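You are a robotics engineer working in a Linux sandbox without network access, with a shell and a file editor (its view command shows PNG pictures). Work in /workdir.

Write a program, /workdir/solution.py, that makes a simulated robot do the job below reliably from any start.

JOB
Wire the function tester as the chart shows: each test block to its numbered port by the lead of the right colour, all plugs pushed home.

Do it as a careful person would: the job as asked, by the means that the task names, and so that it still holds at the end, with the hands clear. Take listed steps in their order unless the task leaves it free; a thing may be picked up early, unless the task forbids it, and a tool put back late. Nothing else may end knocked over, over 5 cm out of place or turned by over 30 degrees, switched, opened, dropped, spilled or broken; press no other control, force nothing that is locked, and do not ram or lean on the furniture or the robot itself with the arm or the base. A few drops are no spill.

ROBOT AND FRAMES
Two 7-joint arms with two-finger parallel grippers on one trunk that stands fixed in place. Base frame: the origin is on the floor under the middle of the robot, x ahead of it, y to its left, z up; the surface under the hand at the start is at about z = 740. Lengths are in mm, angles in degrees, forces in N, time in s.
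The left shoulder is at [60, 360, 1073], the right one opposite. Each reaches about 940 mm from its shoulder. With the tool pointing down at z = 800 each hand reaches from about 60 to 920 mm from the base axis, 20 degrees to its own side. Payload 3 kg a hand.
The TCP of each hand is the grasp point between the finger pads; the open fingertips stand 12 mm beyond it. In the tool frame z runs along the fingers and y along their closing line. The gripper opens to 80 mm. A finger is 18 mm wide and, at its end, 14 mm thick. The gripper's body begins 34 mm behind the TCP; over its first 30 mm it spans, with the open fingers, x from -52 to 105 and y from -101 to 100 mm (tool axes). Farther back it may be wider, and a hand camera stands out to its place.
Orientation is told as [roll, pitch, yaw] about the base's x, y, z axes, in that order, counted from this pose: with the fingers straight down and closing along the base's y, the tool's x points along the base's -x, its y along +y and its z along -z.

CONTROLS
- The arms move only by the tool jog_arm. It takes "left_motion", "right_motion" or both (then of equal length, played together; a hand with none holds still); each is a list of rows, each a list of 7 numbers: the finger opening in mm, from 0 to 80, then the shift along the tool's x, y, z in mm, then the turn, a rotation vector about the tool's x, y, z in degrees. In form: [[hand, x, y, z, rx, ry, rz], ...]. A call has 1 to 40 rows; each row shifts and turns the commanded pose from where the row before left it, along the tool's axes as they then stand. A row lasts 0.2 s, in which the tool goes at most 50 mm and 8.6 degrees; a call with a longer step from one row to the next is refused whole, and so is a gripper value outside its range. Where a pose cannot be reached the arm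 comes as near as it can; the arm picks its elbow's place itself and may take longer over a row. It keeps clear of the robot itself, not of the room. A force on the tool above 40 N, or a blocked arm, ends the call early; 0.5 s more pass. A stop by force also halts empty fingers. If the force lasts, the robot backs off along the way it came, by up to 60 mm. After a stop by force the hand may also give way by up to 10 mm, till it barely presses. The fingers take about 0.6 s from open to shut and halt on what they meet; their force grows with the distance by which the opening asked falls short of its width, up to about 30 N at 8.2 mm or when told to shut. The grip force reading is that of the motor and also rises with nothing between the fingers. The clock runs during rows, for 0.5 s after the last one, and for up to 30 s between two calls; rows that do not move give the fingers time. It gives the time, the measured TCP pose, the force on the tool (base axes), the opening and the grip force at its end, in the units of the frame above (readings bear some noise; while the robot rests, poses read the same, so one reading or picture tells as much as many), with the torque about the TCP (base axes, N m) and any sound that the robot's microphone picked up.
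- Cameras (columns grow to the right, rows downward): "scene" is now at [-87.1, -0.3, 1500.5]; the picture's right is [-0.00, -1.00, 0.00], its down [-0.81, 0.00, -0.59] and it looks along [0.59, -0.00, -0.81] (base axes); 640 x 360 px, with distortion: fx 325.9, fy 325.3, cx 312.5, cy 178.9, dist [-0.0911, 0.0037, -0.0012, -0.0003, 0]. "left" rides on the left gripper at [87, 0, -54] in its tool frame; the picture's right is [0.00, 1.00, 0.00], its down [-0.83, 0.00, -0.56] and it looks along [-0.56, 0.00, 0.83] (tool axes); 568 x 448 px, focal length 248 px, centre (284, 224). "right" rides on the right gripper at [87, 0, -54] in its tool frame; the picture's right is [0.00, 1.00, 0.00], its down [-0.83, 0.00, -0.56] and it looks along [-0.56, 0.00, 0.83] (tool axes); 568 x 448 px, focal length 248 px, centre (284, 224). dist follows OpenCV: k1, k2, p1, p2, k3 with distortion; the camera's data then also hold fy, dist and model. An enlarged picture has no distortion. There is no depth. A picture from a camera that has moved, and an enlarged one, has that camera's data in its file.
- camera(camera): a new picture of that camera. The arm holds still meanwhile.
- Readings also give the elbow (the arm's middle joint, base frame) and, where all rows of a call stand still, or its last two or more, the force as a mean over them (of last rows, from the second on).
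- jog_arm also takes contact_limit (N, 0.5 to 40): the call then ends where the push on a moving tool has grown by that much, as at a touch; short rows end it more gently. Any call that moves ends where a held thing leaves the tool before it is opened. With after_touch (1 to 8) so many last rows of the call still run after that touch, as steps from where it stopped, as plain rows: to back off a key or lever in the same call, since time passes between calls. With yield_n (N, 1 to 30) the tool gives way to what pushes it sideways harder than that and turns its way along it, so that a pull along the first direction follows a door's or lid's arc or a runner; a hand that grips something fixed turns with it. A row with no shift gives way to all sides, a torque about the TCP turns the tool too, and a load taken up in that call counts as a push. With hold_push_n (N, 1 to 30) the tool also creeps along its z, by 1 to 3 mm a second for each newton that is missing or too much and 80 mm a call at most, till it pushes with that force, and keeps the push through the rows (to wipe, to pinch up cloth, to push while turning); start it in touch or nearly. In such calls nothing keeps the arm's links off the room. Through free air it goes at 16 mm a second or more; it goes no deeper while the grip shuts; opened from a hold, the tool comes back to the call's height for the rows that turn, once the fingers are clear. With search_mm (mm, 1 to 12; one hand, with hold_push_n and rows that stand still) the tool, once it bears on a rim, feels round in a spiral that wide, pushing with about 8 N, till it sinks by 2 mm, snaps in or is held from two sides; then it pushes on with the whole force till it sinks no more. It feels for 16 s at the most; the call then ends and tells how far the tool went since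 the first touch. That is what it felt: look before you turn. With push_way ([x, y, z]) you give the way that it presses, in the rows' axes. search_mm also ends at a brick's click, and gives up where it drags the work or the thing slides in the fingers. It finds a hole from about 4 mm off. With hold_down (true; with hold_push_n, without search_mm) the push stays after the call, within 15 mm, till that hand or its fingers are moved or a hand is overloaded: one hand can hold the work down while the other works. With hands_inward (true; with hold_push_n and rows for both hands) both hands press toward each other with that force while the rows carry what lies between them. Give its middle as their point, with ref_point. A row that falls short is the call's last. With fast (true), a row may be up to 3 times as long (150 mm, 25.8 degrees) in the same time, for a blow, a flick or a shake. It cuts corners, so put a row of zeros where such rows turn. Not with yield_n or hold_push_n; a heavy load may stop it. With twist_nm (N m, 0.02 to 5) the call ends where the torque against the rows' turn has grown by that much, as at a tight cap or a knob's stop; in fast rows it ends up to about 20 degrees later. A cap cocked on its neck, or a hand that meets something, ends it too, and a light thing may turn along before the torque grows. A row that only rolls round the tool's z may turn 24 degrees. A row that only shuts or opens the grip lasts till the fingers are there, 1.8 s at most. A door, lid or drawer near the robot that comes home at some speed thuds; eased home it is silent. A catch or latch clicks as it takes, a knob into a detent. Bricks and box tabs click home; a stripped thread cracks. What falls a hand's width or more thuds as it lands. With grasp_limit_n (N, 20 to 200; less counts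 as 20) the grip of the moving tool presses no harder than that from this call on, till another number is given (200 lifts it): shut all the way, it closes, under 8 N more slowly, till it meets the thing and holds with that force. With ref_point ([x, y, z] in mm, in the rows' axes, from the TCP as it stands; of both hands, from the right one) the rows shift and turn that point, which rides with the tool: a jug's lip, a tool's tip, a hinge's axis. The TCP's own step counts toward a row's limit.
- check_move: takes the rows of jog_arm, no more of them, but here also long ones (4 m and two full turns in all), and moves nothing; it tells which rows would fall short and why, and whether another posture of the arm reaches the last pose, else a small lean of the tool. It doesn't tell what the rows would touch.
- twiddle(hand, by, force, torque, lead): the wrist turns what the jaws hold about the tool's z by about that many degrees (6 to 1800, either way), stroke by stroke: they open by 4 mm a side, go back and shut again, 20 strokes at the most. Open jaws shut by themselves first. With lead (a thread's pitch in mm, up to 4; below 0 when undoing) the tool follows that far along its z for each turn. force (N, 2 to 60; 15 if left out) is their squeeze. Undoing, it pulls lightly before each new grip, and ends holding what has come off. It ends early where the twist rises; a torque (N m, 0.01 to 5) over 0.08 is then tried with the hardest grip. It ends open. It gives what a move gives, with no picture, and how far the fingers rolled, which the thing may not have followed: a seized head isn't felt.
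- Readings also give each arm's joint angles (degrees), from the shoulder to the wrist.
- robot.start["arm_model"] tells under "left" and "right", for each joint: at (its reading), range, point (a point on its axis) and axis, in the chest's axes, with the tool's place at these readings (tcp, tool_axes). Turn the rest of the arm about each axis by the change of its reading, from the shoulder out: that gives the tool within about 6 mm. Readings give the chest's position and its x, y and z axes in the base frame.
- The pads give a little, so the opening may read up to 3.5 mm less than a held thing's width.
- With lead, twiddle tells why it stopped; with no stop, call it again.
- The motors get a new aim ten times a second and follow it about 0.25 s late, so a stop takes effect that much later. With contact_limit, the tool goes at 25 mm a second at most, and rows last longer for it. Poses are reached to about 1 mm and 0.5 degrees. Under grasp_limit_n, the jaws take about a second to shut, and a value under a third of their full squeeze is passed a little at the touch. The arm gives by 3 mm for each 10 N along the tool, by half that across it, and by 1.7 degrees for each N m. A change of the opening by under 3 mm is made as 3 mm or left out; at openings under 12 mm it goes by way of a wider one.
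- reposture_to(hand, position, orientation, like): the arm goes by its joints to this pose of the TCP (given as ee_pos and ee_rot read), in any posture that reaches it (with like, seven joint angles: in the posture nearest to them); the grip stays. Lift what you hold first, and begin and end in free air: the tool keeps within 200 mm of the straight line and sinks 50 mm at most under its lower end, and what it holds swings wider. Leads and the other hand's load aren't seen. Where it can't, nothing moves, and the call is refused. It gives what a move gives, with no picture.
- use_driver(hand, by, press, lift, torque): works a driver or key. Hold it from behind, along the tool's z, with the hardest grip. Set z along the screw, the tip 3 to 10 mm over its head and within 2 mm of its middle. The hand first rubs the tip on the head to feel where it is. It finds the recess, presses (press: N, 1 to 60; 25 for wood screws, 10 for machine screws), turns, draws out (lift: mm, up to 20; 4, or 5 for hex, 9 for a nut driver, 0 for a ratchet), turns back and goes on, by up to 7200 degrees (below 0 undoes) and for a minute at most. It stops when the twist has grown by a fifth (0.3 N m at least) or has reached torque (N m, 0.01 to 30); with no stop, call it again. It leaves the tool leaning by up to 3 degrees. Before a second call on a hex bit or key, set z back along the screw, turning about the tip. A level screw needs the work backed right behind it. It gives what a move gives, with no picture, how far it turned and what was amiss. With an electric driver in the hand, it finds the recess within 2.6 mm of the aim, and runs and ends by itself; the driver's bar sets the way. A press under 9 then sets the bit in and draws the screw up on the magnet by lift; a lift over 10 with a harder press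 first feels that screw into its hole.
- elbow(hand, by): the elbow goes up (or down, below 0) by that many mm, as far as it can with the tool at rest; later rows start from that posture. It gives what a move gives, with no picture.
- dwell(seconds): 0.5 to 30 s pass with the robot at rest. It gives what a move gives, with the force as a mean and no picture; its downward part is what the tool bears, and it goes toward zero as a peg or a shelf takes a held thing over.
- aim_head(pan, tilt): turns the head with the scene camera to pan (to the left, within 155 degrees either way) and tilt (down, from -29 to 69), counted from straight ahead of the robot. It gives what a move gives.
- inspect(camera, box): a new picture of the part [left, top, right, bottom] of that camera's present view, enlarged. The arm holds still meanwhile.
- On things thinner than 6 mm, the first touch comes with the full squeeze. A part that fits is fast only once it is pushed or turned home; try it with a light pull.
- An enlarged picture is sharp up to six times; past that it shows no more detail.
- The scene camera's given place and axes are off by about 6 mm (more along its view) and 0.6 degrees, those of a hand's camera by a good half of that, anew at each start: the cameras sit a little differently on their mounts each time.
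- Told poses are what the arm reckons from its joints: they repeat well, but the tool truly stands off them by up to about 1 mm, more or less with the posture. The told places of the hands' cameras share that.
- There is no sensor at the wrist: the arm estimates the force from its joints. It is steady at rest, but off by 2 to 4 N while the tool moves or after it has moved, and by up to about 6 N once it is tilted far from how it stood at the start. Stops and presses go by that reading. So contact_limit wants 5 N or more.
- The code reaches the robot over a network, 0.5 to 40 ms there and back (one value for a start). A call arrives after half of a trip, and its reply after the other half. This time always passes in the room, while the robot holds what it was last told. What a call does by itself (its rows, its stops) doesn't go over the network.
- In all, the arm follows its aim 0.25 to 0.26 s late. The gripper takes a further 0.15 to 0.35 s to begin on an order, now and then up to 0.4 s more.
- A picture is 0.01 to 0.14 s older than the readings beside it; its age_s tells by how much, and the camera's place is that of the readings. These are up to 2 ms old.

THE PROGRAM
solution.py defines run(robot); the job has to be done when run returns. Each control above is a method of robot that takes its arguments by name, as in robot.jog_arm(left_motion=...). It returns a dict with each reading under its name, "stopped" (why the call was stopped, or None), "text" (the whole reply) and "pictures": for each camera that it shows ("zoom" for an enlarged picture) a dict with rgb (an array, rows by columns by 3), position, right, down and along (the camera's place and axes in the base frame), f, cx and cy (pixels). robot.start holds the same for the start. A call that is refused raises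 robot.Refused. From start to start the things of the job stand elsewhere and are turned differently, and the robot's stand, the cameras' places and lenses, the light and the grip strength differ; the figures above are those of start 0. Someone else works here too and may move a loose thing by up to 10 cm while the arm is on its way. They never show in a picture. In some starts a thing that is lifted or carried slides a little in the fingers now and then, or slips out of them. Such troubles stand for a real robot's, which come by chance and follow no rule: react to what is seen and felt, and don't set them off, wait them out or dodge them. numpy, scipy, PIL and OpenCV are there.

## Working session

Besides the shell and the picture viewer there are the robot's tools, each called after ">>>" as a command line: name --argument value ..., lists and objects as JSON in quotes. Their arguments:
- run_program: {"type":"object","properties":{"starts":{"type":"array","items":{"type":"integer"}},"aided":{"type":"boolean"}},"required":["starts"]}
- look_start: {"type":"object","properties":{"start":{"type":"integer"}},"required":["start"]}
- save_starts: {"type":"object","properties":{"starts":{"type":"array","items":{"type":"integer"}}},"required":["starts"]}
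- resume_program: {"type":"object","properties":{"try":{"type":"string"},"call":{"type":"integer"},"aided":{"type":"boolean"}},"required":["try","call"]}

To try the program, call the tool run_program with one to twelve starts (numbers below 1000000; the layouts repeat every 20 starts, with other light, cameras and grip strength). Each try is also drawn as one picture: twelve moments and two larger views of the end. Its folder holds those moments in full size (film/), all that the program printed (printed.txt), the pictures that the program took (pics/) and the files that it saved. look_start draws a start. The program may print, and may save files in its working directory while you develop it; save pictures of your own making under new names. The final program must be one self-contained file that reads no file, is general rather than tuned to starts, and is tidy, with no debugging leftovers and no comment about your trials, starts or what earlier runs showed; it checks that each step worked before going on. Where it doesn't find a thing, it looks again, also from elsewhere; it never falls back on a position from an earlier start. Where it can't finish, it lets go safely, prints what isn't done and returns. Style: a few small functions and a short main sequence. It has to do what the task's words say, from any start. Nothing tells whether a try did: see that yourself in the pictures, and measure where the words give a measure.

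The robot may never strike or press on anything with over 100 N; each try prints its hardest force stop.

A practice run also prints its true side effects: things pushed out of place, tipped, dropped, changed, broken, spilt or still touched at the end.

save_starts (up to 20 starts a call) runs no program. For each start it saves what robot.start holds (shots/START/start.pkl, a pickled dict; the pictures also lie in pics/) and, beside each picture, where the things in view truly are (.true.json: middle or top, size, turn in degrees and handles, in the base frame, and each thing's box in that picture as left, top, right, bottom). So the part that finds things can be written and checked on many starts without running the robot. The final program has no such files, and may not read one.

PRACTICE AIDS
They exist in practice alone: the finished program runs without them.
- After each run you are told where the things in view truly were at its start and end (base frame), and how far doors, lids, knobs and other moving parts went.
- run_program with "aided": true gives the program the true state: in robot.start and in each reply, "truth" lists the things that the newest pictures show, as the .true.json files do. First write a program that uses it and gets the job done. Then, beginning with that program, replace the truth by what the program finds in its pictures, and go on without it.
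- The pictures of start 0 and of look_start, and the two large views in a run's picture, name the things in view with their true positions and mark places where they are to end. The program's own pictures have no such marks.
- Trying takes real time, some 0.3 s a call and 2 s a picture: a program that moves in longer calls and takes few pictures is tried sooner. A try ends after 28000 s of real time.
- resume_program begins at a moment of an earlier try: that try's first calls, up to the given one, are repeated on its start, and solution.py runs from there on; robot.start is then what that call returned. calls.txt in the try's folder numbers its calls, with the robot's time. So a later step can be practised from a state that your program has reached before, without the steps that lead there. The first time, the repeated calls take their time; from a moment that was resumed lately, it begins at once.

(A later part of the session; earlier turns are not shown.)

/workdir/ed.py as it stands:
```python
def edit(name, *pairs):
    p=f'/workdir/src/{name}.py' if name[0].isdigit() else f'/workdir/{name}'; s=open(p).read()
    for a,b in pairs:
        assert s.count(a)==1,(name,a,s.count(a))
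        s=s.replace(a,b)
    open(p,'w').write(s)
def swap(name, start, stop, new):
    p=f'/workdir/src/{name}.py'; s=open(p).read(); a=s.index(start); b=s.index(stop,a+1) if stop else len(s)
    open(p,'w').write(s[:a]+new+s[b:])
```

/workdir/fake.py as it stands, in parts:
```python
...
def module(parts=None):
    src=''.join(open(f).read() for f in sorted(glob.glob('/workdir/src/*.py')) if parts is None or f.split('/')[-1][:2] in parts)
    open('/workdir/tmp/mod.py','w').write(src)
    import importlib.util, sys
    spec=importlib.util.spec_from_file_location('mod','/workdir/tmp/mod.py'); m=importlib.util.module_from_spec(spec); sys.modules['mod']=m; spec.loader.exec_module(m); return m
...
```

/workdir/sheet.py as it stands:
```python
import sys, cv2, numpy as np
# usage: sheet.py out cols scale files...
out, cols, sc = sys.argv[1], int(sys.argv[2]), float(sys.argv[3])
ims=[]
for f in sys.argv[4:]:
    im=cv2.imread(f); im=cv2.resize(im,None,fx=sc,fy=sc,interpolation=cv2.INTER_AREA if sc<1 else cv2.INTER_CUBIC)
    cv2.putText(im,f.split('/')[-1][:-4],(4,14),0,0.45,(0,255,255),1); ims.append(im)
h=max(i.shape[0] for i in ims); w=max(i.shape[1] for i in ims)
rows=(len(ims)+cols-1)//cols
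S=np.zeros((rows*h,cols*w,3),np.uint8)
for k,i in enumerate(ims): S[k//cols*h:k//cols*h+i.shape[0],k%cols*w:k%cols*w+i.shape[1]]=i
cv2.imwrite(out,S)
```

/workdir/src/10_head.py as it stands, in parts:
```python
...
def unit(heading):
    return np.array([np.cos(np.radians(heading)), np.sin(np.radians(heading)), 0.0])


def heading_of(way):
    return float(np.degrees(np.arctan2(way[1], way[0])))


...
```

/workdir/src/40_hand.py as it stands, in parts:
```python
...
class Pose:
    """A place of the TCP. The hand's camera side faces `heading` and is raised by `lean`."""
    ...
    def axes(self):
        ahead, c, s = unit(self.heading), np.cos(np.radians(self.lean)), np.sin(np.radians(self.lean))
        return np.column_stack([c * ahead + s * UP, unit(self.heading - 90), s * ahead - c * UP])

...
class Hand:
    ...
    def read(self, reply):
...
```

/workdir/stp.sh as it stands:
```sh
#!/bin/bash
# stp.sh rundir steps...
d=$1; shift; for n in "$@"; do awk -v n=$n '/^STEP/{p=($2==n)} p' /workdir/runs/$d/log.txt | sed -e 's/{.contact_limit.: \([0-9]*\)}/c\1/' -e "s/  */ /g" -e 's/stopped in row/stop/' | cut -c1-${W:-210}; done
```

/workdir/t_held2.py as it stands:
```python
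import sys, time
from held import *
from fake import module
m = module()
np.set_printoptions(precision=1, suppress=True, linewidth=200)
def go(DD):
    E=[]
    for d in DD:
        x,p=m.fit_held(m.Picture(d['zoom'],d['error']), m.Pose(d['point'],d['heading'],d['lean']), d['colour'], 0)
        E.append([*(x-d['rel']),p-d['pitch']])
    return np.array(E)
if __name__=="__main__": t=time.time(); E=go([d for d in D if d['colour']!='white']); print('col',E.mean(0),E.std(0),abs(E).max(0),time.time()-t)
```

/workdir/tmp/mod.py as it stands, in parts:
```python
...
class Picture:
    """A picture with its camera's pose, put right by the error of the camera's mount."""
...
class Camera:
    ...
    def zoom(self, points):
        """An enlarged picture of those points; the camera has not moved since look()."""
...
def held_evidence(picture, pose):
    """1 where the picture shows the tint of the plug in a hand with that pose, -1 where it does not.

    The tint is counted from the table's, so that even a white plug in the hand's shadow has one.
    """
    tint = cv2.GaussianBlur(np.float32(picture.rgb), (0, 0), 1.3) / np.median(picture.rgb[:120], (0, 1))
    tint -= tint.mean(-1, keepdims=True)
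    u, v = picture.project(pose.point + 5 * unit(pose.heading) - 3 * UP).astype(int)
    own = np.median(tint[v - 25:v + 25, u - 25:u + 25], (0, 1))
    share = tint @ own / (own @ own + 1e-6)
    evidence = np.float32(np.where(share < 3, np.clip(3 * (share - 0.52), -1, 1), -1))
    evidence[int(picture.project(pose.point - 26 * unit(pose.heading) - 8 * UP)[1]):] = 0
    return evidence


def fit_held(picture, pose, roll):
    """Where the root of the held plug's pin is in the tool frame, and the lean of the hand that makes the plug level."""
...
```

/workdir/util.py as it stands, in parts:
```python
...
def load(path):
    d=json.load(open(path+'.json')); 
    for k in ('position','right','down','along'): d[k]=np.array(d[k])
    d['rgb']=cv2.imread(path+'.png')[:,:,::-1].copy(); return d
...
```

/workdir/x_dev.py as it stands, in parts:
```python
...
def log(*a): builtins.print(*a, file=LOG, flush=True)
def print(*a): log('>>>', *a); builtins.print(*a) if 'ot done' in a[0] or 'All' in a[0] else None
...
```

View /workdir/tmp/a.png

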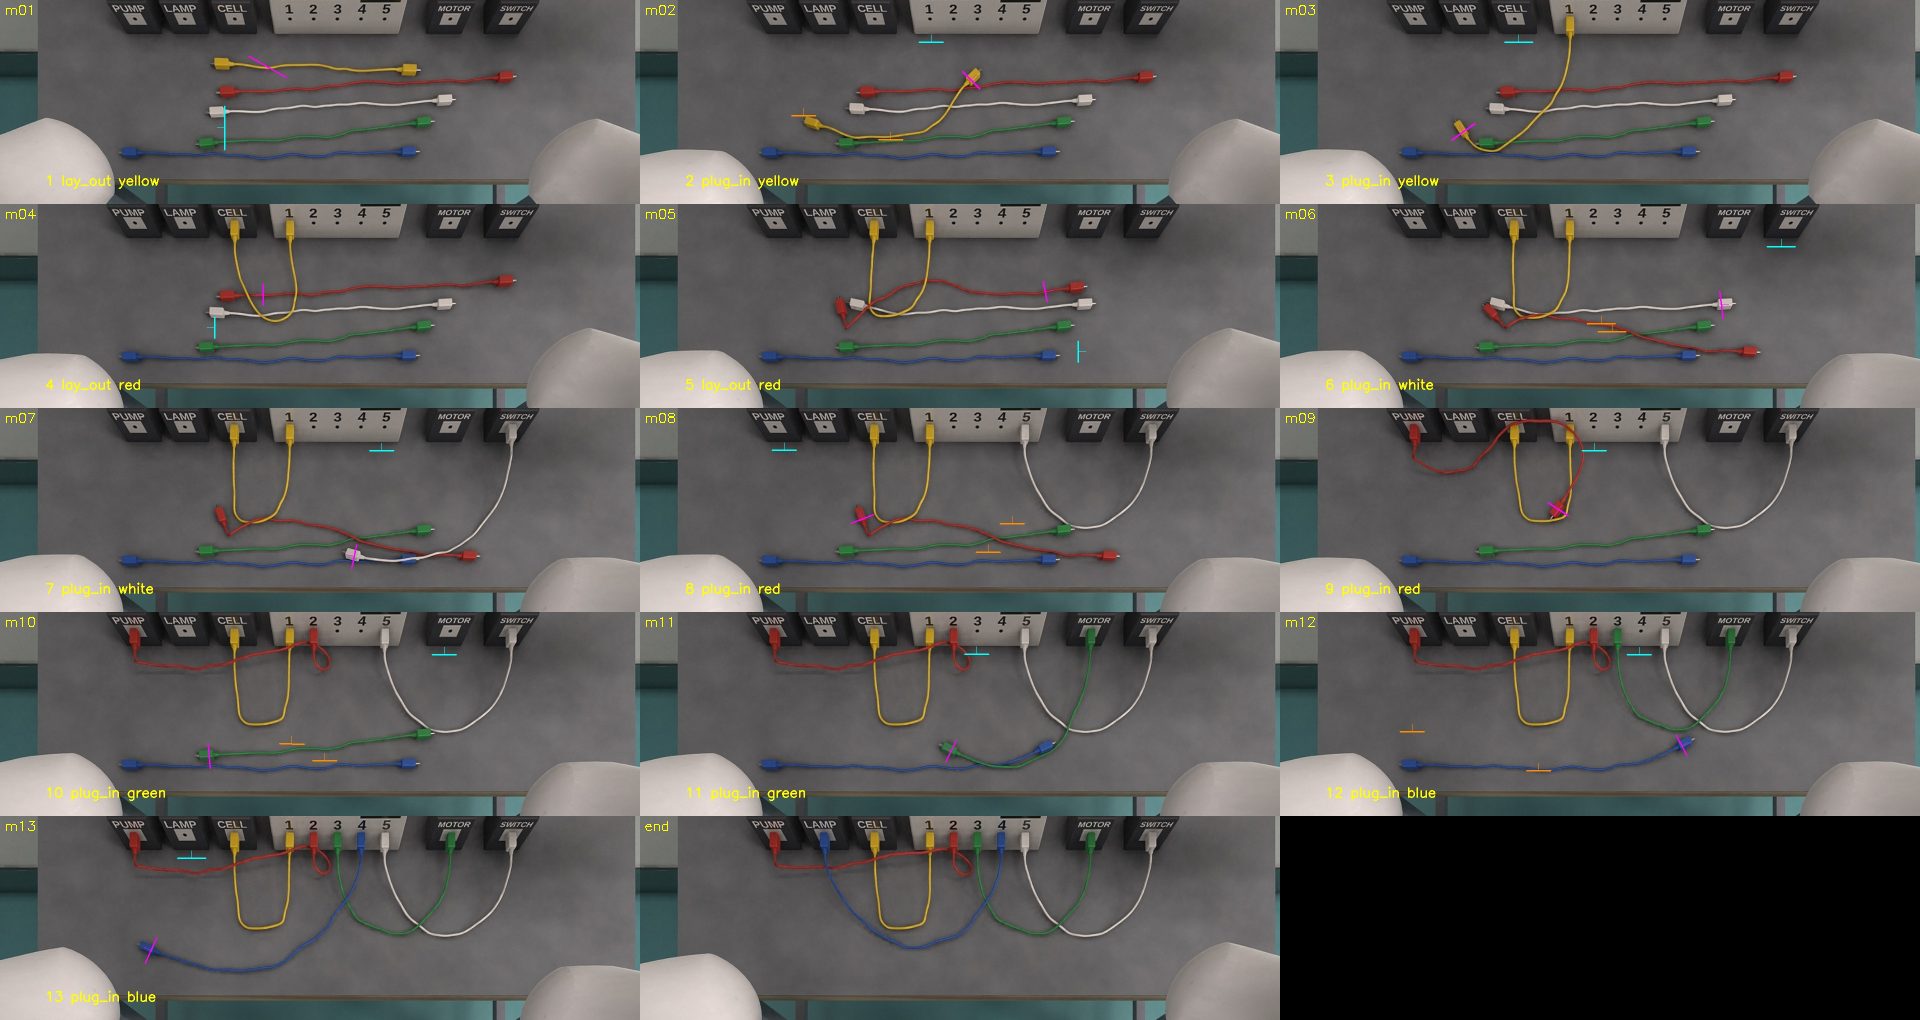

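```bash
cd /workdir && python3 sheet.py tmp/a.png 3 0.5 runs/022_start500/m{01,02,04,05,06,07,08,10,12,17,18,23,26,29,34,35,36,39}.jpg; W=200 ./stp.sh 022_start500 7 8 12 14 | grep -E "STEP|FIT|unreach|>>>" | cut -c1-330
```

```text
STEP 7 plug_in white 7 right cost 94 open 20 [300.6 -34.4 19.9] 67 15.0 -> [504.1 -69.3 48. ] 0 L 450 gap 220 0.9s
 FIT w 67.9 91.6 t-183.8 roll 0
>>> Trying otherwise: the white plug sits askew in the fingers.
STEP 8 plug_in white 7 right cost 97 open 28 [392.7 -70.3 15.4] -3 15.0 -> [504.1 -69.3 48. ] 0 L 450 gap 128 0.6s
 FIT w 84.3 85.0 t38.5 roll 0
>>> Trying otherwise: the white plug sits askew in the fingers.
STEP 12 plug_in white 7 right cost 697 open 28 [314.3 -7.5 15.4] 71 15.0 -> [504.1 -69.2 48. ] 0 L 450 gap 207 1.5s
 FIT w 74.2 76.8 t-28.1 roll 0
>>> Trying otherwise: the white plug sits askew in the fingers.
STEP 14 plug_in white 7 left cost 111 open 28 [378.9 -19.7 15.4] 75 15.0 -> [504.1 -69.2 48. ] 0 L 450 gap 142 0.6s
 FIT w 59.9 81.8 t121.9 roll 0
>>> Trying otherwise: the white plug sits askew in the fingers.
```

View /workdir/tmp/a.png

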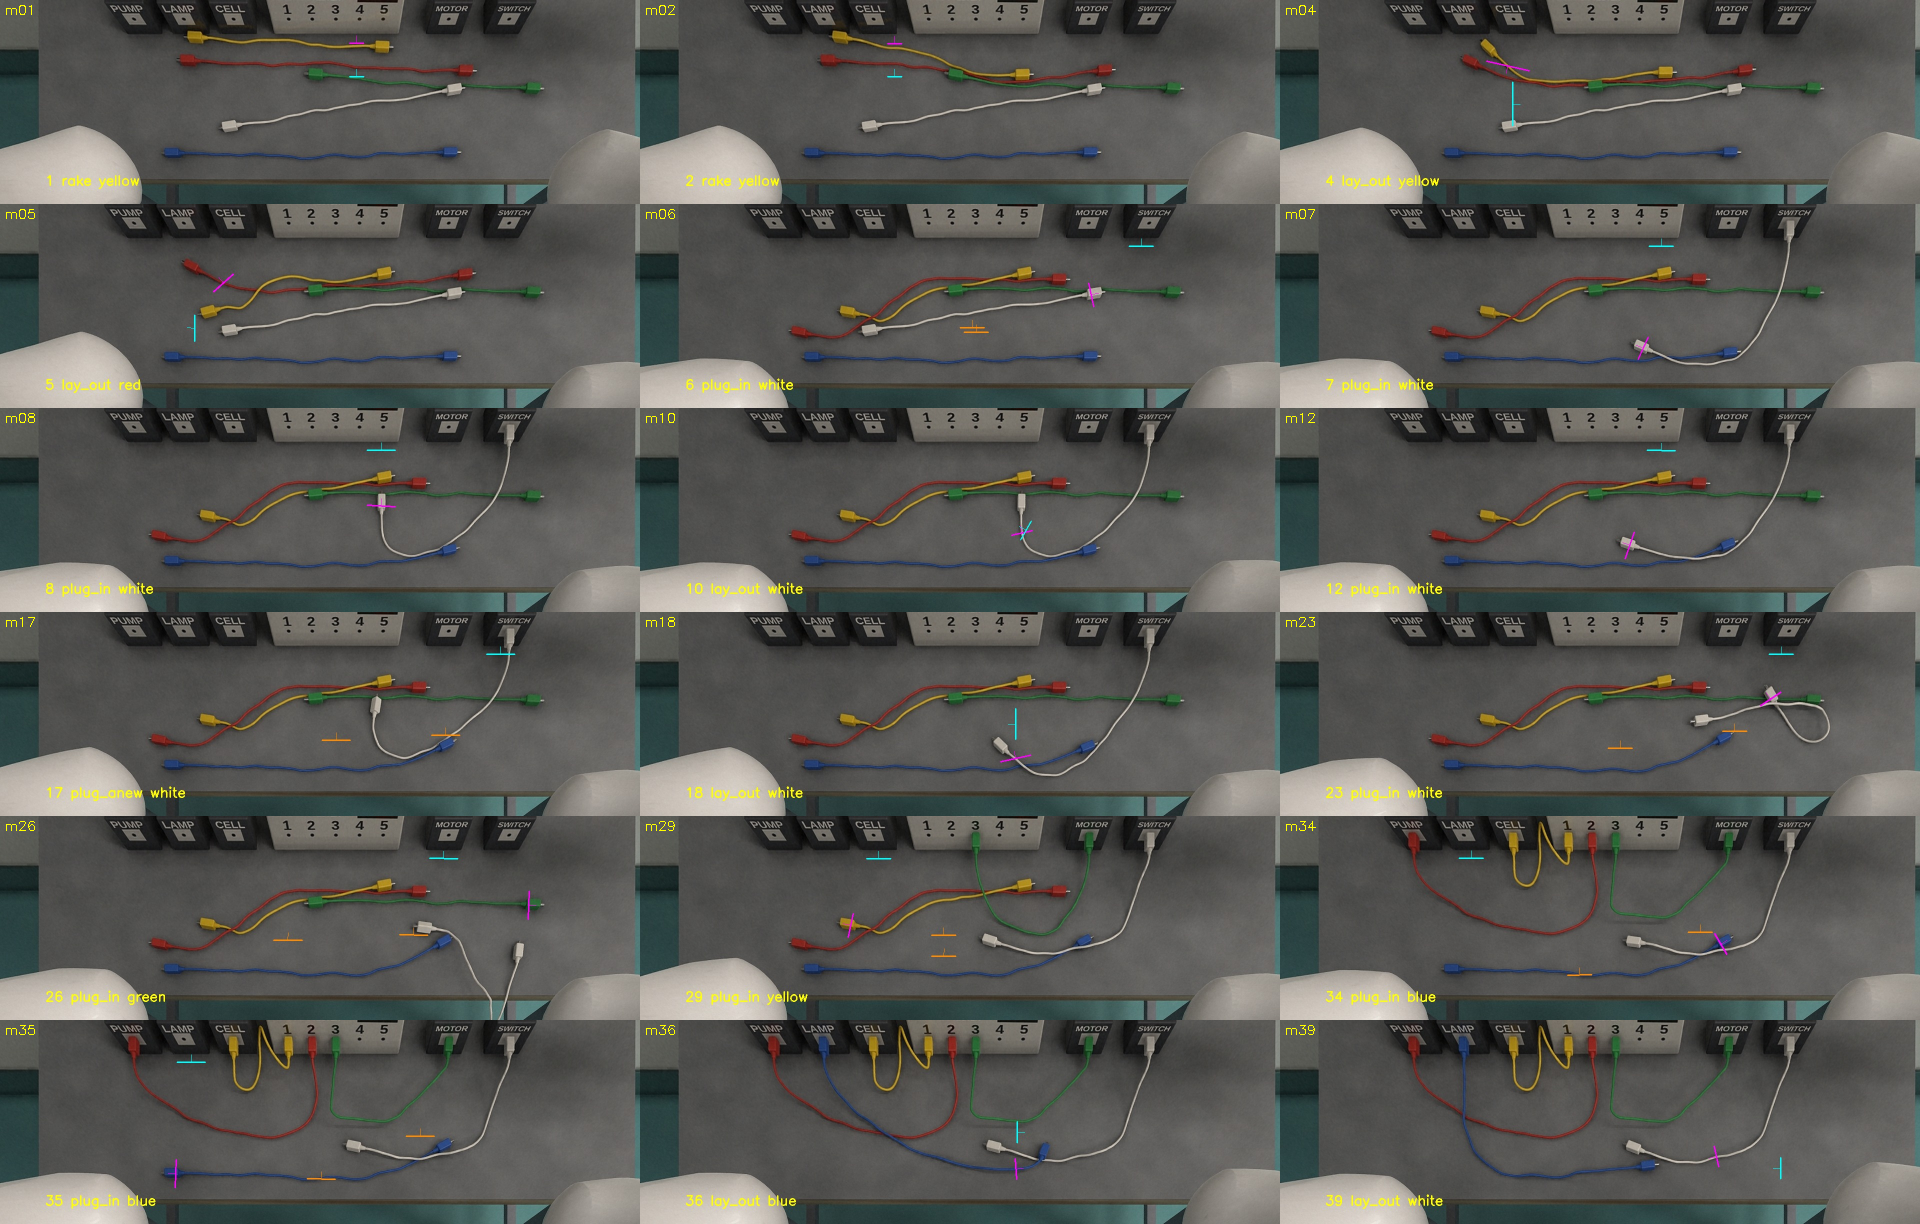

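```bash
cd /workdir && ls runs/022_start500/f*; python3 sheet.py tmp/a.png 4 0.8 runs/022_start500/f{06_01,07_02,08_03,14_07}.jpg;  W=250 ./stp.sh 022_start500 17 21 22 25 | grep -E "STEP|unreach|>>>|pop|c7.*stop" | cut -c1-260
```

```text
runs/022_start500/f06_01.jpg
runs/022_start500/f07_02.jpg
runs/022_start500/f08_03.jpg
runs/022_start500/f09_04.jpg
runs/022_start500/f11_05.jpg
runs/022_start500/f12_06.jpg
runs/022_start500/f14_07.jpg
runs/022_start500/f16_08.jpg
runs/022_start500/f17_09.jpg
runs/022_start500/f23_10.jpg
runs/022_start500/f24_11.jpg
runs/022_start500/f26_12.jpg
runs/022_start500/f27_13.jpg
runs/022_start500/f28_14.jpg
runs/022_start500/f29_15.jpg
runs/022_start500/f30_16.jpg
runs/022_start500/f32_17.jpg
runs/022_start500/f33_18.jpg
runs/022_start500/f35_19.jpg
runs/022_start500/f40_20.jpg
runs/022_start500/f41_21.jpg
runs/022_start500/film.png

runs/022_start500/film:
00_0s.png
01_442s.png
02_821s.png
03_1121s.png
04_1310s.png
05_1560s.png
06_1769s.png
07_1872s.png
08_1920s.png
09_2002s.png
10_2092s.png
11_2256s.png
STEP 17 plug_anew white 9 right cost 691 open 28 [ 504.8 -309.1 48. ] 0 15.0 -> [ 504.8 -309.1 48. ] 0 L 450 gap 17 1.2s
 790s r 1 [ 480.1 -309.6 47.5] 0 15 w 14.2 F [ 0.6 -1. 0.5] [ 9 19 1 157 17 -11 -186] heard: pop HELD w 3.9 -0.4 -7.5 t90
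STEP 21 lay_out white - left cost 135 open 14 [ 327.6 -140.6 13. ] 62 0 -> [ 365.5 -205.1 16. ] 90 L 450 gap 194 0.8s
 970s l 9 c7 [ 316.7 -136.4 15.5] 62 0 w 13.7 F [-0.2 0.8 1.5] [ 41 36 18 121 -27 25 -36] stop 9 (left hand): changed by as much as was aske 
>>> Trying otherwise: the left hand came to rest on something.
STEP 22 lay_out white - left cost 323 open 33 [ 322.1 -229.3 13. ] 86 0 -> [ 366.1 -377.1 16. ] 90 L 450 gap 200 0.8s
 1005s l 4 c7 [ 349.6 -216.7 162. ] 89 0 w 2.9 F [ 3.9 -2.2 -3.9] [ 33 32 33 104 -22 49 -13] stop 3 (left hand): changed by as much as was aske 
 1007s l 2 c7 [ 357.4 -212.5 177. ] 89 0 w 2.9 F [ 4.4 -3.1 -5.1] [ 32 31 33 104 -21 51 -14] stop 1 (left hand): changed by as much as was aske 
 1008s l 1 c7 [ 363. -210.6 184.6] 90 0 w 2.4 F [ 5.5 -3.1 -5.8] [ 32 30 33 103 -21 52 -15] stop 1 (left hand): changed by as much as was aske 
 1010s l 1 c7 [ 363.8 -208. 216.5] 90 0 w 2.4 F [-0.5 0.3 0. ] [ 31 27 34 103 -19 55 -16] heard: pop 
 unreach right [ 416. -289. 760.]34 [ 416. -289. 940.]34 [ 392. -217. 1215.]0 [ 357. 12. 1215.]0 [ 432. -309. 830.]0 [ 505. -309. 788.]0 right hand would fall short: row 9 (row 9: joint 1, 7 at its end (1 is at the shoulder); short by 13.0 mm and 1.0
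 unreach right [ 416. -289. 760.]34 [ 416. -289. 940.]34 [ 392. -217. 1215.]0 [ 366. -348. 1215.]0 [431. -69. 830.]0 [504. -69. 788.]0 right hand would fall short: row 9 (row 9: joint 1, 7 at its end (1 is at the shoulder); short by 13.0 mm and 1.0 d
 unreach left [ 371. -154. 755.]96 [ 371. -154. 940.]96 [ 392. -304. 1215.]0 [ 357. 12. 1215.]0 [ 432. -309. 830.]0 [ 505. -309. 788.]0 left hand would fall short: row 12 (row 12: the arm would meet the other arm; short by 57.0 mm and 17.0 degrees; a
STEP 25 lay_out white - left cost 843 open 14 [ 318.6 -232.7 13. ] 99 0 -> [ 349.9 -315.2 16. ] 90 L 450 gap 203 0.7s
 1192s l 3 c7 [ 344. -189.1 163.3] 92 0 w 3.1 F [ 2.8 -2.7 -2.6] [ 40 26 23 111 -14 45 -15] stop 3 (left hand): changed by as much as was aske 
 1194s l 1 c7 [ 348.5 -184.9 169.9] 92 0 w 3.1 F [ 3.4 -4.6 -3.2] [ 39 25 24 111 -13 45 -16] stop 1 (left hand): changed by as much as was aske 
 1195s l 1 c7 [ 349.6 -181. 177. ] 92 0 w 3.1 F [-0.1 -0.7 1.3] [ 38 24 24 112 -13 46 -17] stop 1 (left hand): changed by as much as was aske heard: pop 
```

View /workdir/tmp/a.png

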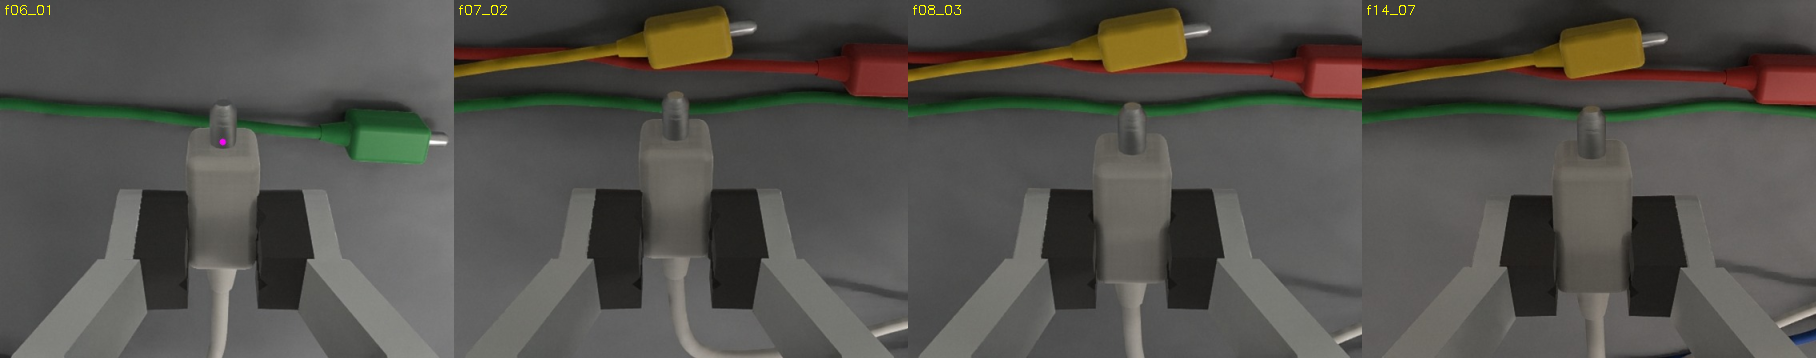

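```bash
cd /workdir && cat t_held3.py | head -40; cat util.py; ls runs/022_start500/pics | head -30 | tr '\n' ' '
```

```text
from t_held2 import *
from itertools import product
m.WHITE_SHARE=0.25
for L,H,c,rb0,rp in [(13.2,7.2,1.1,4.6,2.6),(13.5,7.2,1.1,4.6,2.6),(13.2,7.2,1.6,4.6,2.6),(13.5,7.4,1.6,4.6,2.6),(13.5,7.5,2.0,4.6,2.6),(13.2,7.2,1.1,4.2,2.6),(13.2,7.2,1.1,4.6,3.0),(13.0,7.3,1.1,4.6,2.6)]:
    def parts(roll):
        rod=lambda *rings: np.array([[a, *(r * m.unit(t)[:2])] for a, r in rings for t in range(0, 360, 30)])
        half=np.array([L,H,H]); body = np.vstack([k * (half - cut) for k in product((-1, 1), repeat=3) for cut in c * (1 - np.eye(3))])
        return [(body,255),(rod((-L,rb0),(-L-11,2.9)),255),(rod((-L,2.3),(-70,2.3)),255),(rod((L,rp),(L+9,rp)),0)]
    P=parts(0); m.plug_parts=lambda roll:P
    E=go([d for d in D if d['colour']!='white']); Wh=go([d for d in D if d['colour']=='white']); print(L,H,c,rb0,rp,E.mean(0),E.std(0),Wh.mean(0),Wh.std(0))
import json, numpy as np, cv2, glob, pickle
def load(path):
    d=json.load(open(path+'.json')); 
    for k in ('position','right','down','along'): d[k]=np.array(d[k])
    d['rgb']=cv2.imread(path+'.png')[:,:,::-1].copy(); return d
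def ray(p,u,v):
    x,y=(u-p['cx'])/p['f'],(v-p['cy'])/p.get('fy',p['f'])
    if 'dist' in p: x,y=cv2.undistortPoints(np.array([[[x,y]]],float),np.eye(3),np.array(p['dist'],float))[0,0]
    d=p['along']+x*p['right']+y*p['down']; return d/np.linalg.norm(d)
def onz(p,u,v,z):
    d=ray(p,u,v); return p['position']+d*(z-p['position'][2])/d[2]
def onx(p,u,v,x):
    d=ray(p,u,v); return p['position']+d*(x-p['position'][0])/d[0]
def tri(obs):
    A=np.zeros((3,3));b=np.zeros(3)
    for p,u,v in obs:
        d=ray(p,u,v);M=np.eye(3)-np.outer(d,d);A+=M;b+=M@p['position']
    return np.linalg.solve(A,b)
000_left.json 000_left.png 000_right.json 000_right.png 000_scene.json 000_scene.png 005_scene.json 005_scene.png 006_zoom.json 006_zoom.png 007_zoom.json 007_zoom.png 008_zoom.json 008_zoom.png 009_zoom.json 009_zoom.png 010_zoom.json 010_zoom.png 011_zoom.json 011_zoom.png 012_zoom.json 012_zoom.png 013_zoom.json 013_zoom.png 015_left.json 015_left.png 017_left.json 017_left.png 020_left.json 020_left.png 
```

```bash
cd /workdir && cat > t_held4.py <<'EOF'
import sys,re,glob,json,numpy as np,pickle,os
from util import load
from fake import module
m=module(); np.set_printoptions(precision=1,suppress=True,linewidth=200)
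def data():
    D=[]
    for d in sorted(glob.glob('runs/019_*')+glob.glob('runs/02[1-9]_*')):
        zs=[f[:-5] for f in sorted(glob.glob(d+'/pics/*zoom.json'),key=lambda f:int(f.split('/')[-1].split('_')[0])) if json.load(open(f))['position'][2]<1000]
        L=open(d+'/log.txt').read().split('\n'); fs=[(L[i-1],l) for i,l in enumerate(L) if l.startswith('  FIT')]
        if len(zs)!=len(fs): continue
        for z,(a,b) in zip(zs,fs):
            h=re.search(r'HELD (\S) (\S+) \S+ (\S+) t(\d+)',a)
            if h: D.append((z,b.split()[1],[float(x) for x in h.groups()[1:]],[float(x.strip('t')) for x in b.split()[2:5]],int(b.split()[-1])))
    return D
def one(e):
    z,c,truth,old,roll=e; p=load(z); pic=m.Picture(p,np.zeros(6))
    y=p['right']; x=-0.83*p['down']-0.56*p['along']; x/=np.linalg.norm(x); ax=np.column_stack([x,y,np.cross(x,y)])
    pose=m.Pose(p['position']-ax@m.Hand.LENS,m.heading_of(x),np.degrees(np.arcsin(x[2])))
    root,level=m.fit_held(pic,pose,roll); w=pose.axes@root; pitch=pose.lean-level; co,s,_=m.unit(pitch)
    return [w@m.unit(pose.heading)-13.5*co,w[2]-13.5*s,90+pitch]
if __name__=='__main__':
    from multiprocessing import Pool
    D=[e for e in data() if e[1] in sys.argv[1]]; R=np.array(Pool(8).map(one,D)); T=np.array([e[2] for e in D]); E=R-T
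    print(len(D),np.median(E,0),np.median(abs(E-np.median(E,0)),0))
    for e,r,x in zip(D,R,E):
        if abs(x[2])>4.5 or abs(x[:2]).max()>7: print(e[0][5:],e[1],'truth',e[2],'old',e[3],'new',r,e[4])
EOF
nproc; python3 t_held4.py w; python3 - <<'EOF'
from ed import *
edit('65_held',("    tint = cv2.GaussianBlur(np.float32(picture.rgb), (0, 0), 1.3) / np.median(picture.rgb[:120], (0, 1))\n","""    rgb = cv2.GaussianBlur(np.float32(picture.rgb), (0, 0), 1.3) + 1
    saturation = cv2.cvtColor(rgb[:120], cv2.COLOR_RGB2HSV)[..., 1]
    tint = rgb / np.median(rgb[:120][saturation < np.percentile(saturation, 25) + 0.08], axis=0)
"""))
EOF
python3 t_held4.py w
```

```text
2
77 [ 2.4  2.5 -1.8] [1.8 3.4 1. ]
019_start300/pics/747_zoom w truth [2.2, -7.8, 91.0] old [2.5, -7.1, 86.0] new [  4.2 -11.1  86.4] 0
019_start319/pics/774_zoom w truth [4.4, -6.2, 81.0] old [5.2, -3.8, 75.4] new [ 8.4 -0.1 76.1] 0
019_start319/pics/781_zoom w truth [4.0, -6.3, 81.0] old [5.2, -3.9, 74.4] new [ 8.5 -0.1 74.9] 0
019_start319/pics/788_zoom w truth [5.1, -5.4, 81.0] old [6.0, -3.1, 73.9] new [ 8.9  0.8 75. ] 0
019_start319/pics/797_zoom w truth [4.3, -5.6, 81.0] old [5.8, -3.1, 72.9] new [ 9.1  1.2 73.6] 0
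019_start319/pics/804_zoom w truth [4.3, -6.1, 81.0] old [6.0, -3.0, 73.2] new [ 9.1  1.  74.1] 0
019_start319/pics/811_zoom w truth [4.7, -6.0, 82.0] old [6.0, -2.0, 74.3] new [ 9.1  1.3 75.1] 0
021_start416/pics/413_zoom w truth [5.0, -8.0, 90.0] old [7.3, -6.6, 90.0] new [ 7.5 -0.4 88.7] 0
022_start500/pics/227_zoom w truth [6.3, -13.8, 93.0] old [67.9, 91.6, -183.8] new [  65.6   80.2 -192.1] 0
022_start500/pics/259_zoom w truth [6.5, -7.3, 89.0] old [84.3, 85.0, 38.5] new [61.7 73.5 98.8] 0
022_start500/pics/289_zoom w truth [6.7, -8.2, 90.0] old [61.1, 82.5, 70.9] new [73.9 80.2 98.7] 0
022_start500/pics/370_zoom w truth [5.1, -7.4, 92.0] old [74.2, 76.8, -28.1] new [60.8 79.7 65.9] 0
022_start500/pics/423_zoom w truth [6.4, -5.2, 87.0] old [59.9, 81.8, 121.9] new [53.8 66.9 51.9] 0
022_start500/pics/476_zoom w truth [7.1, -3.3, 75.0] old [41.7, 15.8, -27.6] new [ 30.7  15.2 -32.3] 0
022_start500/pics/683_zoom w truth [7.0, -6.7, 86.0] old [72.1, 107.4, 53.1] new [50.3 63.8 67.1] 0
77 [ 1.7  1.8 -1.5] [1.7 3.2 0.9]
019_start319/pics/774_zoom w truth [4.4, -6.2, 81.0] old [5.2, -3.8, 75.4] new [ 8.4 -0.1 75.5] 0
019_start319/pics/781_zoom w truth [4.0, -6.3, 81.0] old [5.2, -3.9, 74.4] new [ 8.4 -0.2 74.6] 0
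019_start319/pics/788_zoom w truth [5.1, -5.4, 81.0] old [6.0, -3.1, 73.9] new [ 8.9  0.8 74.8] 0
019_start319/pics/797_zoom w truth [4.3, -5.6, 81.0] old [5.8, -3.1, 72.9] new [ 9.3  1.7 74.4] 0
019_start319/pics/804_zoom w truth [4.3, -6.1, 81.0] old [6.0, -3.0, 73.2] new [ 9.2  1.1 74. ] 0
019_start319/pics/811_zoom w truth [4.7, -6.0, 82.0] old [6.0, -2.0, 74.3] new [ 9.2  1.7 74.3] 0
021_start416/pics/413_zoom w truth [5.0, -8.0, 90.0] old [7.3, -6.6, 90.0] new [ 7.6 -0.3 88.8] 0
```

```bash
cd /workdir && ls && wc -l src/*.py && cat mk.sh mkd.sh && cat src/10_head.py src/20_pictures.py
```

```text
base.py
e1.py
e2.py
e3.py
ed.py
fake.py
fits.py
held.py
ins.py
maps.py
mk.sh
mkd.sh
mkheld.py
mkx.sh
ms.sh
pics
runs
sheet.py
shots
sm.py
solution.py
src
st2.py
st3.py
st4.py
start0
stops.py
stp.sh
surv
t_cal.py
t_dbg.py
t_first.py
t_held.py
t_held2.py
t_held3.py
t_held4.py
t_lay.py
t_map.py
t_plan.py
t_q.py
t_read.py
t_tr.py
t_v.py
t_w1.py
t_w2.py
t_w3.py
t_white.py
tmp
tr.sh
util.py
viz.py
x_cal.py
x_dev.py
x_pre.py
x_t1.py
x_t2.py
x_t3.py
x_t4.py
   70 src/10_head.py
  100 src/20_pictures.py
  134 src/30_reading.py
  155 src/40_hand.py
   67 src/50_calibrate.py
  147 src/60_map.py
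   47 src/65_held.py
  286 src/70_plan.py
  183 src/80_steps.py
   76 src/90_main.py
 1265 total
#!/bin/bash
# mk.sh [main file]: build solution.py from the parts
cd /workdir; cat src/[1-8]*.py ${1:-src/90_main.py} > solution.py; python3 -c "import ast;ast.parse(open('solution.py').read())"
#!/bin/bash
cd /workdir; cat src/*.py x_dev.py $1 > solution.py; python3 -c "import ast;ast.parse(open('solution.py').read())"
"""Wire the function tester as its chart shows.

The head camera reads the chart and the labels, the hand cameras measure the sockets. Then, looking
anew before every step, the robot lays out plugs that it cannot grip where they lie, and carries the
others to their sockets, looks how each sits in the fingers and pushes it home. Last, it pushes all again.

Lengths are in mm, angles in degrees, all in the base frame. A heading is a direction seen from above.
"""
from contextlib import suppress
from dataclasses import dataclass
from functools import lru_cache
from itertools import product

import cv2
import numpy as np
from scipy import ndimage
from scipy.optimize import least_squares, linear_sum_assignment, minimize
from scipy.sparse import coo_matrix, csgraph
from scipy.spatial import KDTree
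from scipy.spatial.transform import Rotation

UP = np.array([0.0, 0.0, 1.0])
TABLE = 740.0
SOCKET_HEIGHT, FIXTURE_HEIGHT = 40.0, 102.0
BODY, THICK, PIN, BOOT, CORD = 27.0, 15.0, 10.0, 11.0, 5.0
GRIP_BACK, GRIP_LEAN, GRIP_OPENING, NARROW_OPENING = 3.5, 15.0, 28, 20
PLUG_WIDTHS, CORD_WIDTHS = (11.0, 21.5), (0.8, 9.0)
CARRY, PINCH_CLEARANCE, HOIST_LEAN, DISTRUST = 90.0, 1.0, 35.0, 1000.0
GENTLE, PUSH = 7, 23
HEAD_VIEWS, MOST_STEPS = ((0, 47), (6, 43), (-6, 51), (12, 47)), 70
HUES = {'red': 0, 'yellow': 48, 'green': 135, 'blue': 218}
COLOURS = [*HUES, 'white']
SIDES = {'left': 1, 'right': -1}


class Failed(Exception):
    """A step did not work."""


def unit(heading):
    return np.array([np.cos(np.radians(heading)), np.sin(np.radians(heading)), 0.0])


def heading_of(way):
    return float(np.degrees(np.arctan2(way[1], way[0])))


def wrap(angle):
    return (angle + 180.0) % 360.0 - 180.0


def at_height(point, height):
    return np.array([point[0], point[1], TABLE + height])


def apart(a, b):
    """Distance seen from above."""
    return np.linalg.norm((np.asarray(a) - b)[..., :2], axis=-1)


def lack(value, wanted):
    return np.clip(wanted - value, 0, None)


def descend(misfit, start, steps, tolerance):
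    """The values near `start` for which the misfit is least."""
    simplex = start + np.vstack([np.zeros(len(steps)), np.diag(steps)])
    return minimize(misfit, start, method='Nelder-Mead', options={'initial_simplex': simplex, 'xatol': 0.1, 'fatol': tolerance}).x


# ---------------------------------------------------------------- pictures

class Picture:
    """A picture with its camera's pose, put right by the error of the camera's mount."""

    def __init__(self, data, error):
        axes = np.column_stack([data['right'], data['down'], data['along']])
        self.data, self.rgb = data, data['rgb']
        self.position = data['position'] + axes @ error[:3]
        self.axes = axes @ Rotation.from_rotvec(error[3:], degrees=True).as_matrix()

    def project(self, points):
        seen = (np.asarray(points) - self.position) @ self.axes
        x, y = np.moveaxis(seen[..., :2] / np.maximum(seen[..., 2:], 1.0), -1, 0)
        if 'dist' in self.data:
            r2 = np.minimum(x * x + y * y, 2.0)
            k = 1 + self.data['dist'][0] * r2 + self.data['dist'][1] * r2 * r2
            x, y = k * x, k * y
        f = self.data['f']
        return np.stack([self.data['cx'] + f * x, self.data['cy'] + self.data.get('fy', f) * y], -1)

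    def sample(self, points):
        """The colours at a grid of points, and which of the points are in view."""
        pixels = (self.project(points) - 0.5).astype(np.float32)
        inside = ((pixels >= 0) & (pixels <= np.array(self.rgb.shape[1::-1]) - 1)).all(-1)
        return cv2.remap(self.rgb, pixels, None, cv2.INTER_LINEAR).astype(np.float32), inside


class Sheet:
    """A rectangle in space, as a grid with one point every `step` mm."""

    def __init__(self, middle, right, down, size, step):
        self.axes, self.step = np.array([right, down]), step
        self.origin = middle - np.array(size) / 2 @ self.axes
        self.points = self.place(np.stack(np.meshgrid(*[np.arange(int(s / step)) for s in size]), -1))

    def place(self, pixels):
        return self.origin + np.asarray(pixels) * self.step @ self.axes

    def pixel(self, points):
        return (np.asarray(points) - self.origin) @ self.axes.T / self.step


def plan_sheet(middle, heading, size):
    """A level sheet with 1 mm pixels, seen from above with that heading at the top."""
    return Sheet(middle, unit(heading - 90), -unit(heading), size, 1.0)


class Camera:
    def __init__(self, robot, name):
        self.robot, self.name, self.error = robot, name, np.zeros(6)
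        self.whole = None

    def look(self):
        self.whole = Picture(self.robot.camera(camera=self.name)['pictures'][self.name], self.error)
        return self.whole

    def zoom(self, points):
        """An enlarged picture of those points; the camera has not moved since look()."""
        pixels = self.whole.project(np.reshape(points, (-1, 3)))
        full = np.array(self.whole.rgb.shape[1::-1])
        low, high = pixels.min(0) - 4, pixels.max(0) + 4
        size = full * np.clip(((high - low) / full).max(), 1 / 6, 1)
        corner = np.clip((low + high - size) / 2, 0, full - size)
        box = [int(v) for v in (*corner, *(corner + size))]
        return Picture(self.robot.inspect(camera=self.name, box=box)['pictures']['zoom'], self.error)

    def scan(self, sheet, tiles):
        """The sheet's colours, put together from so many enlarged pictures side by side."""
        parts = np.array_split(sheet.points, tiles, axis=1)
        return np.hstack([self.zoom(part[::4, ::4]).sample(part)[0] for part in parts])


def colour_labels(rgb, grey):
    """For each pixel the index of its lead colour, or -1; `grey` is the colour of the ground."""
    hue, saturation, value = cv2.split(cv2.cvtColor((rgb / grey).astype(np.float32), cv2.COLOR_RGB2HSV))
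    labels = np.full(hue.shape, -1)
    for index, middle in enumerate(HUES.values()):
        chroma = saturation * value * (abs(wrap(hue - middle)) < 23)
        labels[(saturation > 0.25) & (chroma > 0.2) & (chroma > 0.4 * cv2.dilate(chroma, np.ones((5, 5))))] = index
    return labels


def dark_dots(rgb, step):
    """Pixels and contrasts of the socket-sized dark dots that lie on light ground."""
    grey = cv2.GaussianBlur(rgb.mean(-1), (0, 0), 0.8 / step)
    ring = np.zeros((2 * round(6.5 / step) + 1,) * 2, np.uint8)
    cv2.circle(ring, (len(ring) // 2,) * 2, len(ring) // 2, 1)
    ground = cv2.erode(grey, ring)
    contrast = (ground - grey) / (ground + 10)
    peaks = (contrast > 0.3) & (contrast == ndimage.maximum_filter(contrast, len(ring)))
    half, dots = len(ring) // 2, []
    for v, u in np.argwhere(peaks[half:-half, half:-half]) + half:
        patch = grey[v - half:v + half + 1, u - half:u + half + 1]
        dark = np.clip(ground[v, u] - 0.3 * (ground[v, u] - grey[v, u]) - patch, 0, None)
        dv, du = ndimage.center_of_mass(dark * ndimage.binary_fill_holes(ring))
        dots.append([u - half + du, v - half + dv, contrast[v, u]])
    return np.reshape(dots, (-1, 3))
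```

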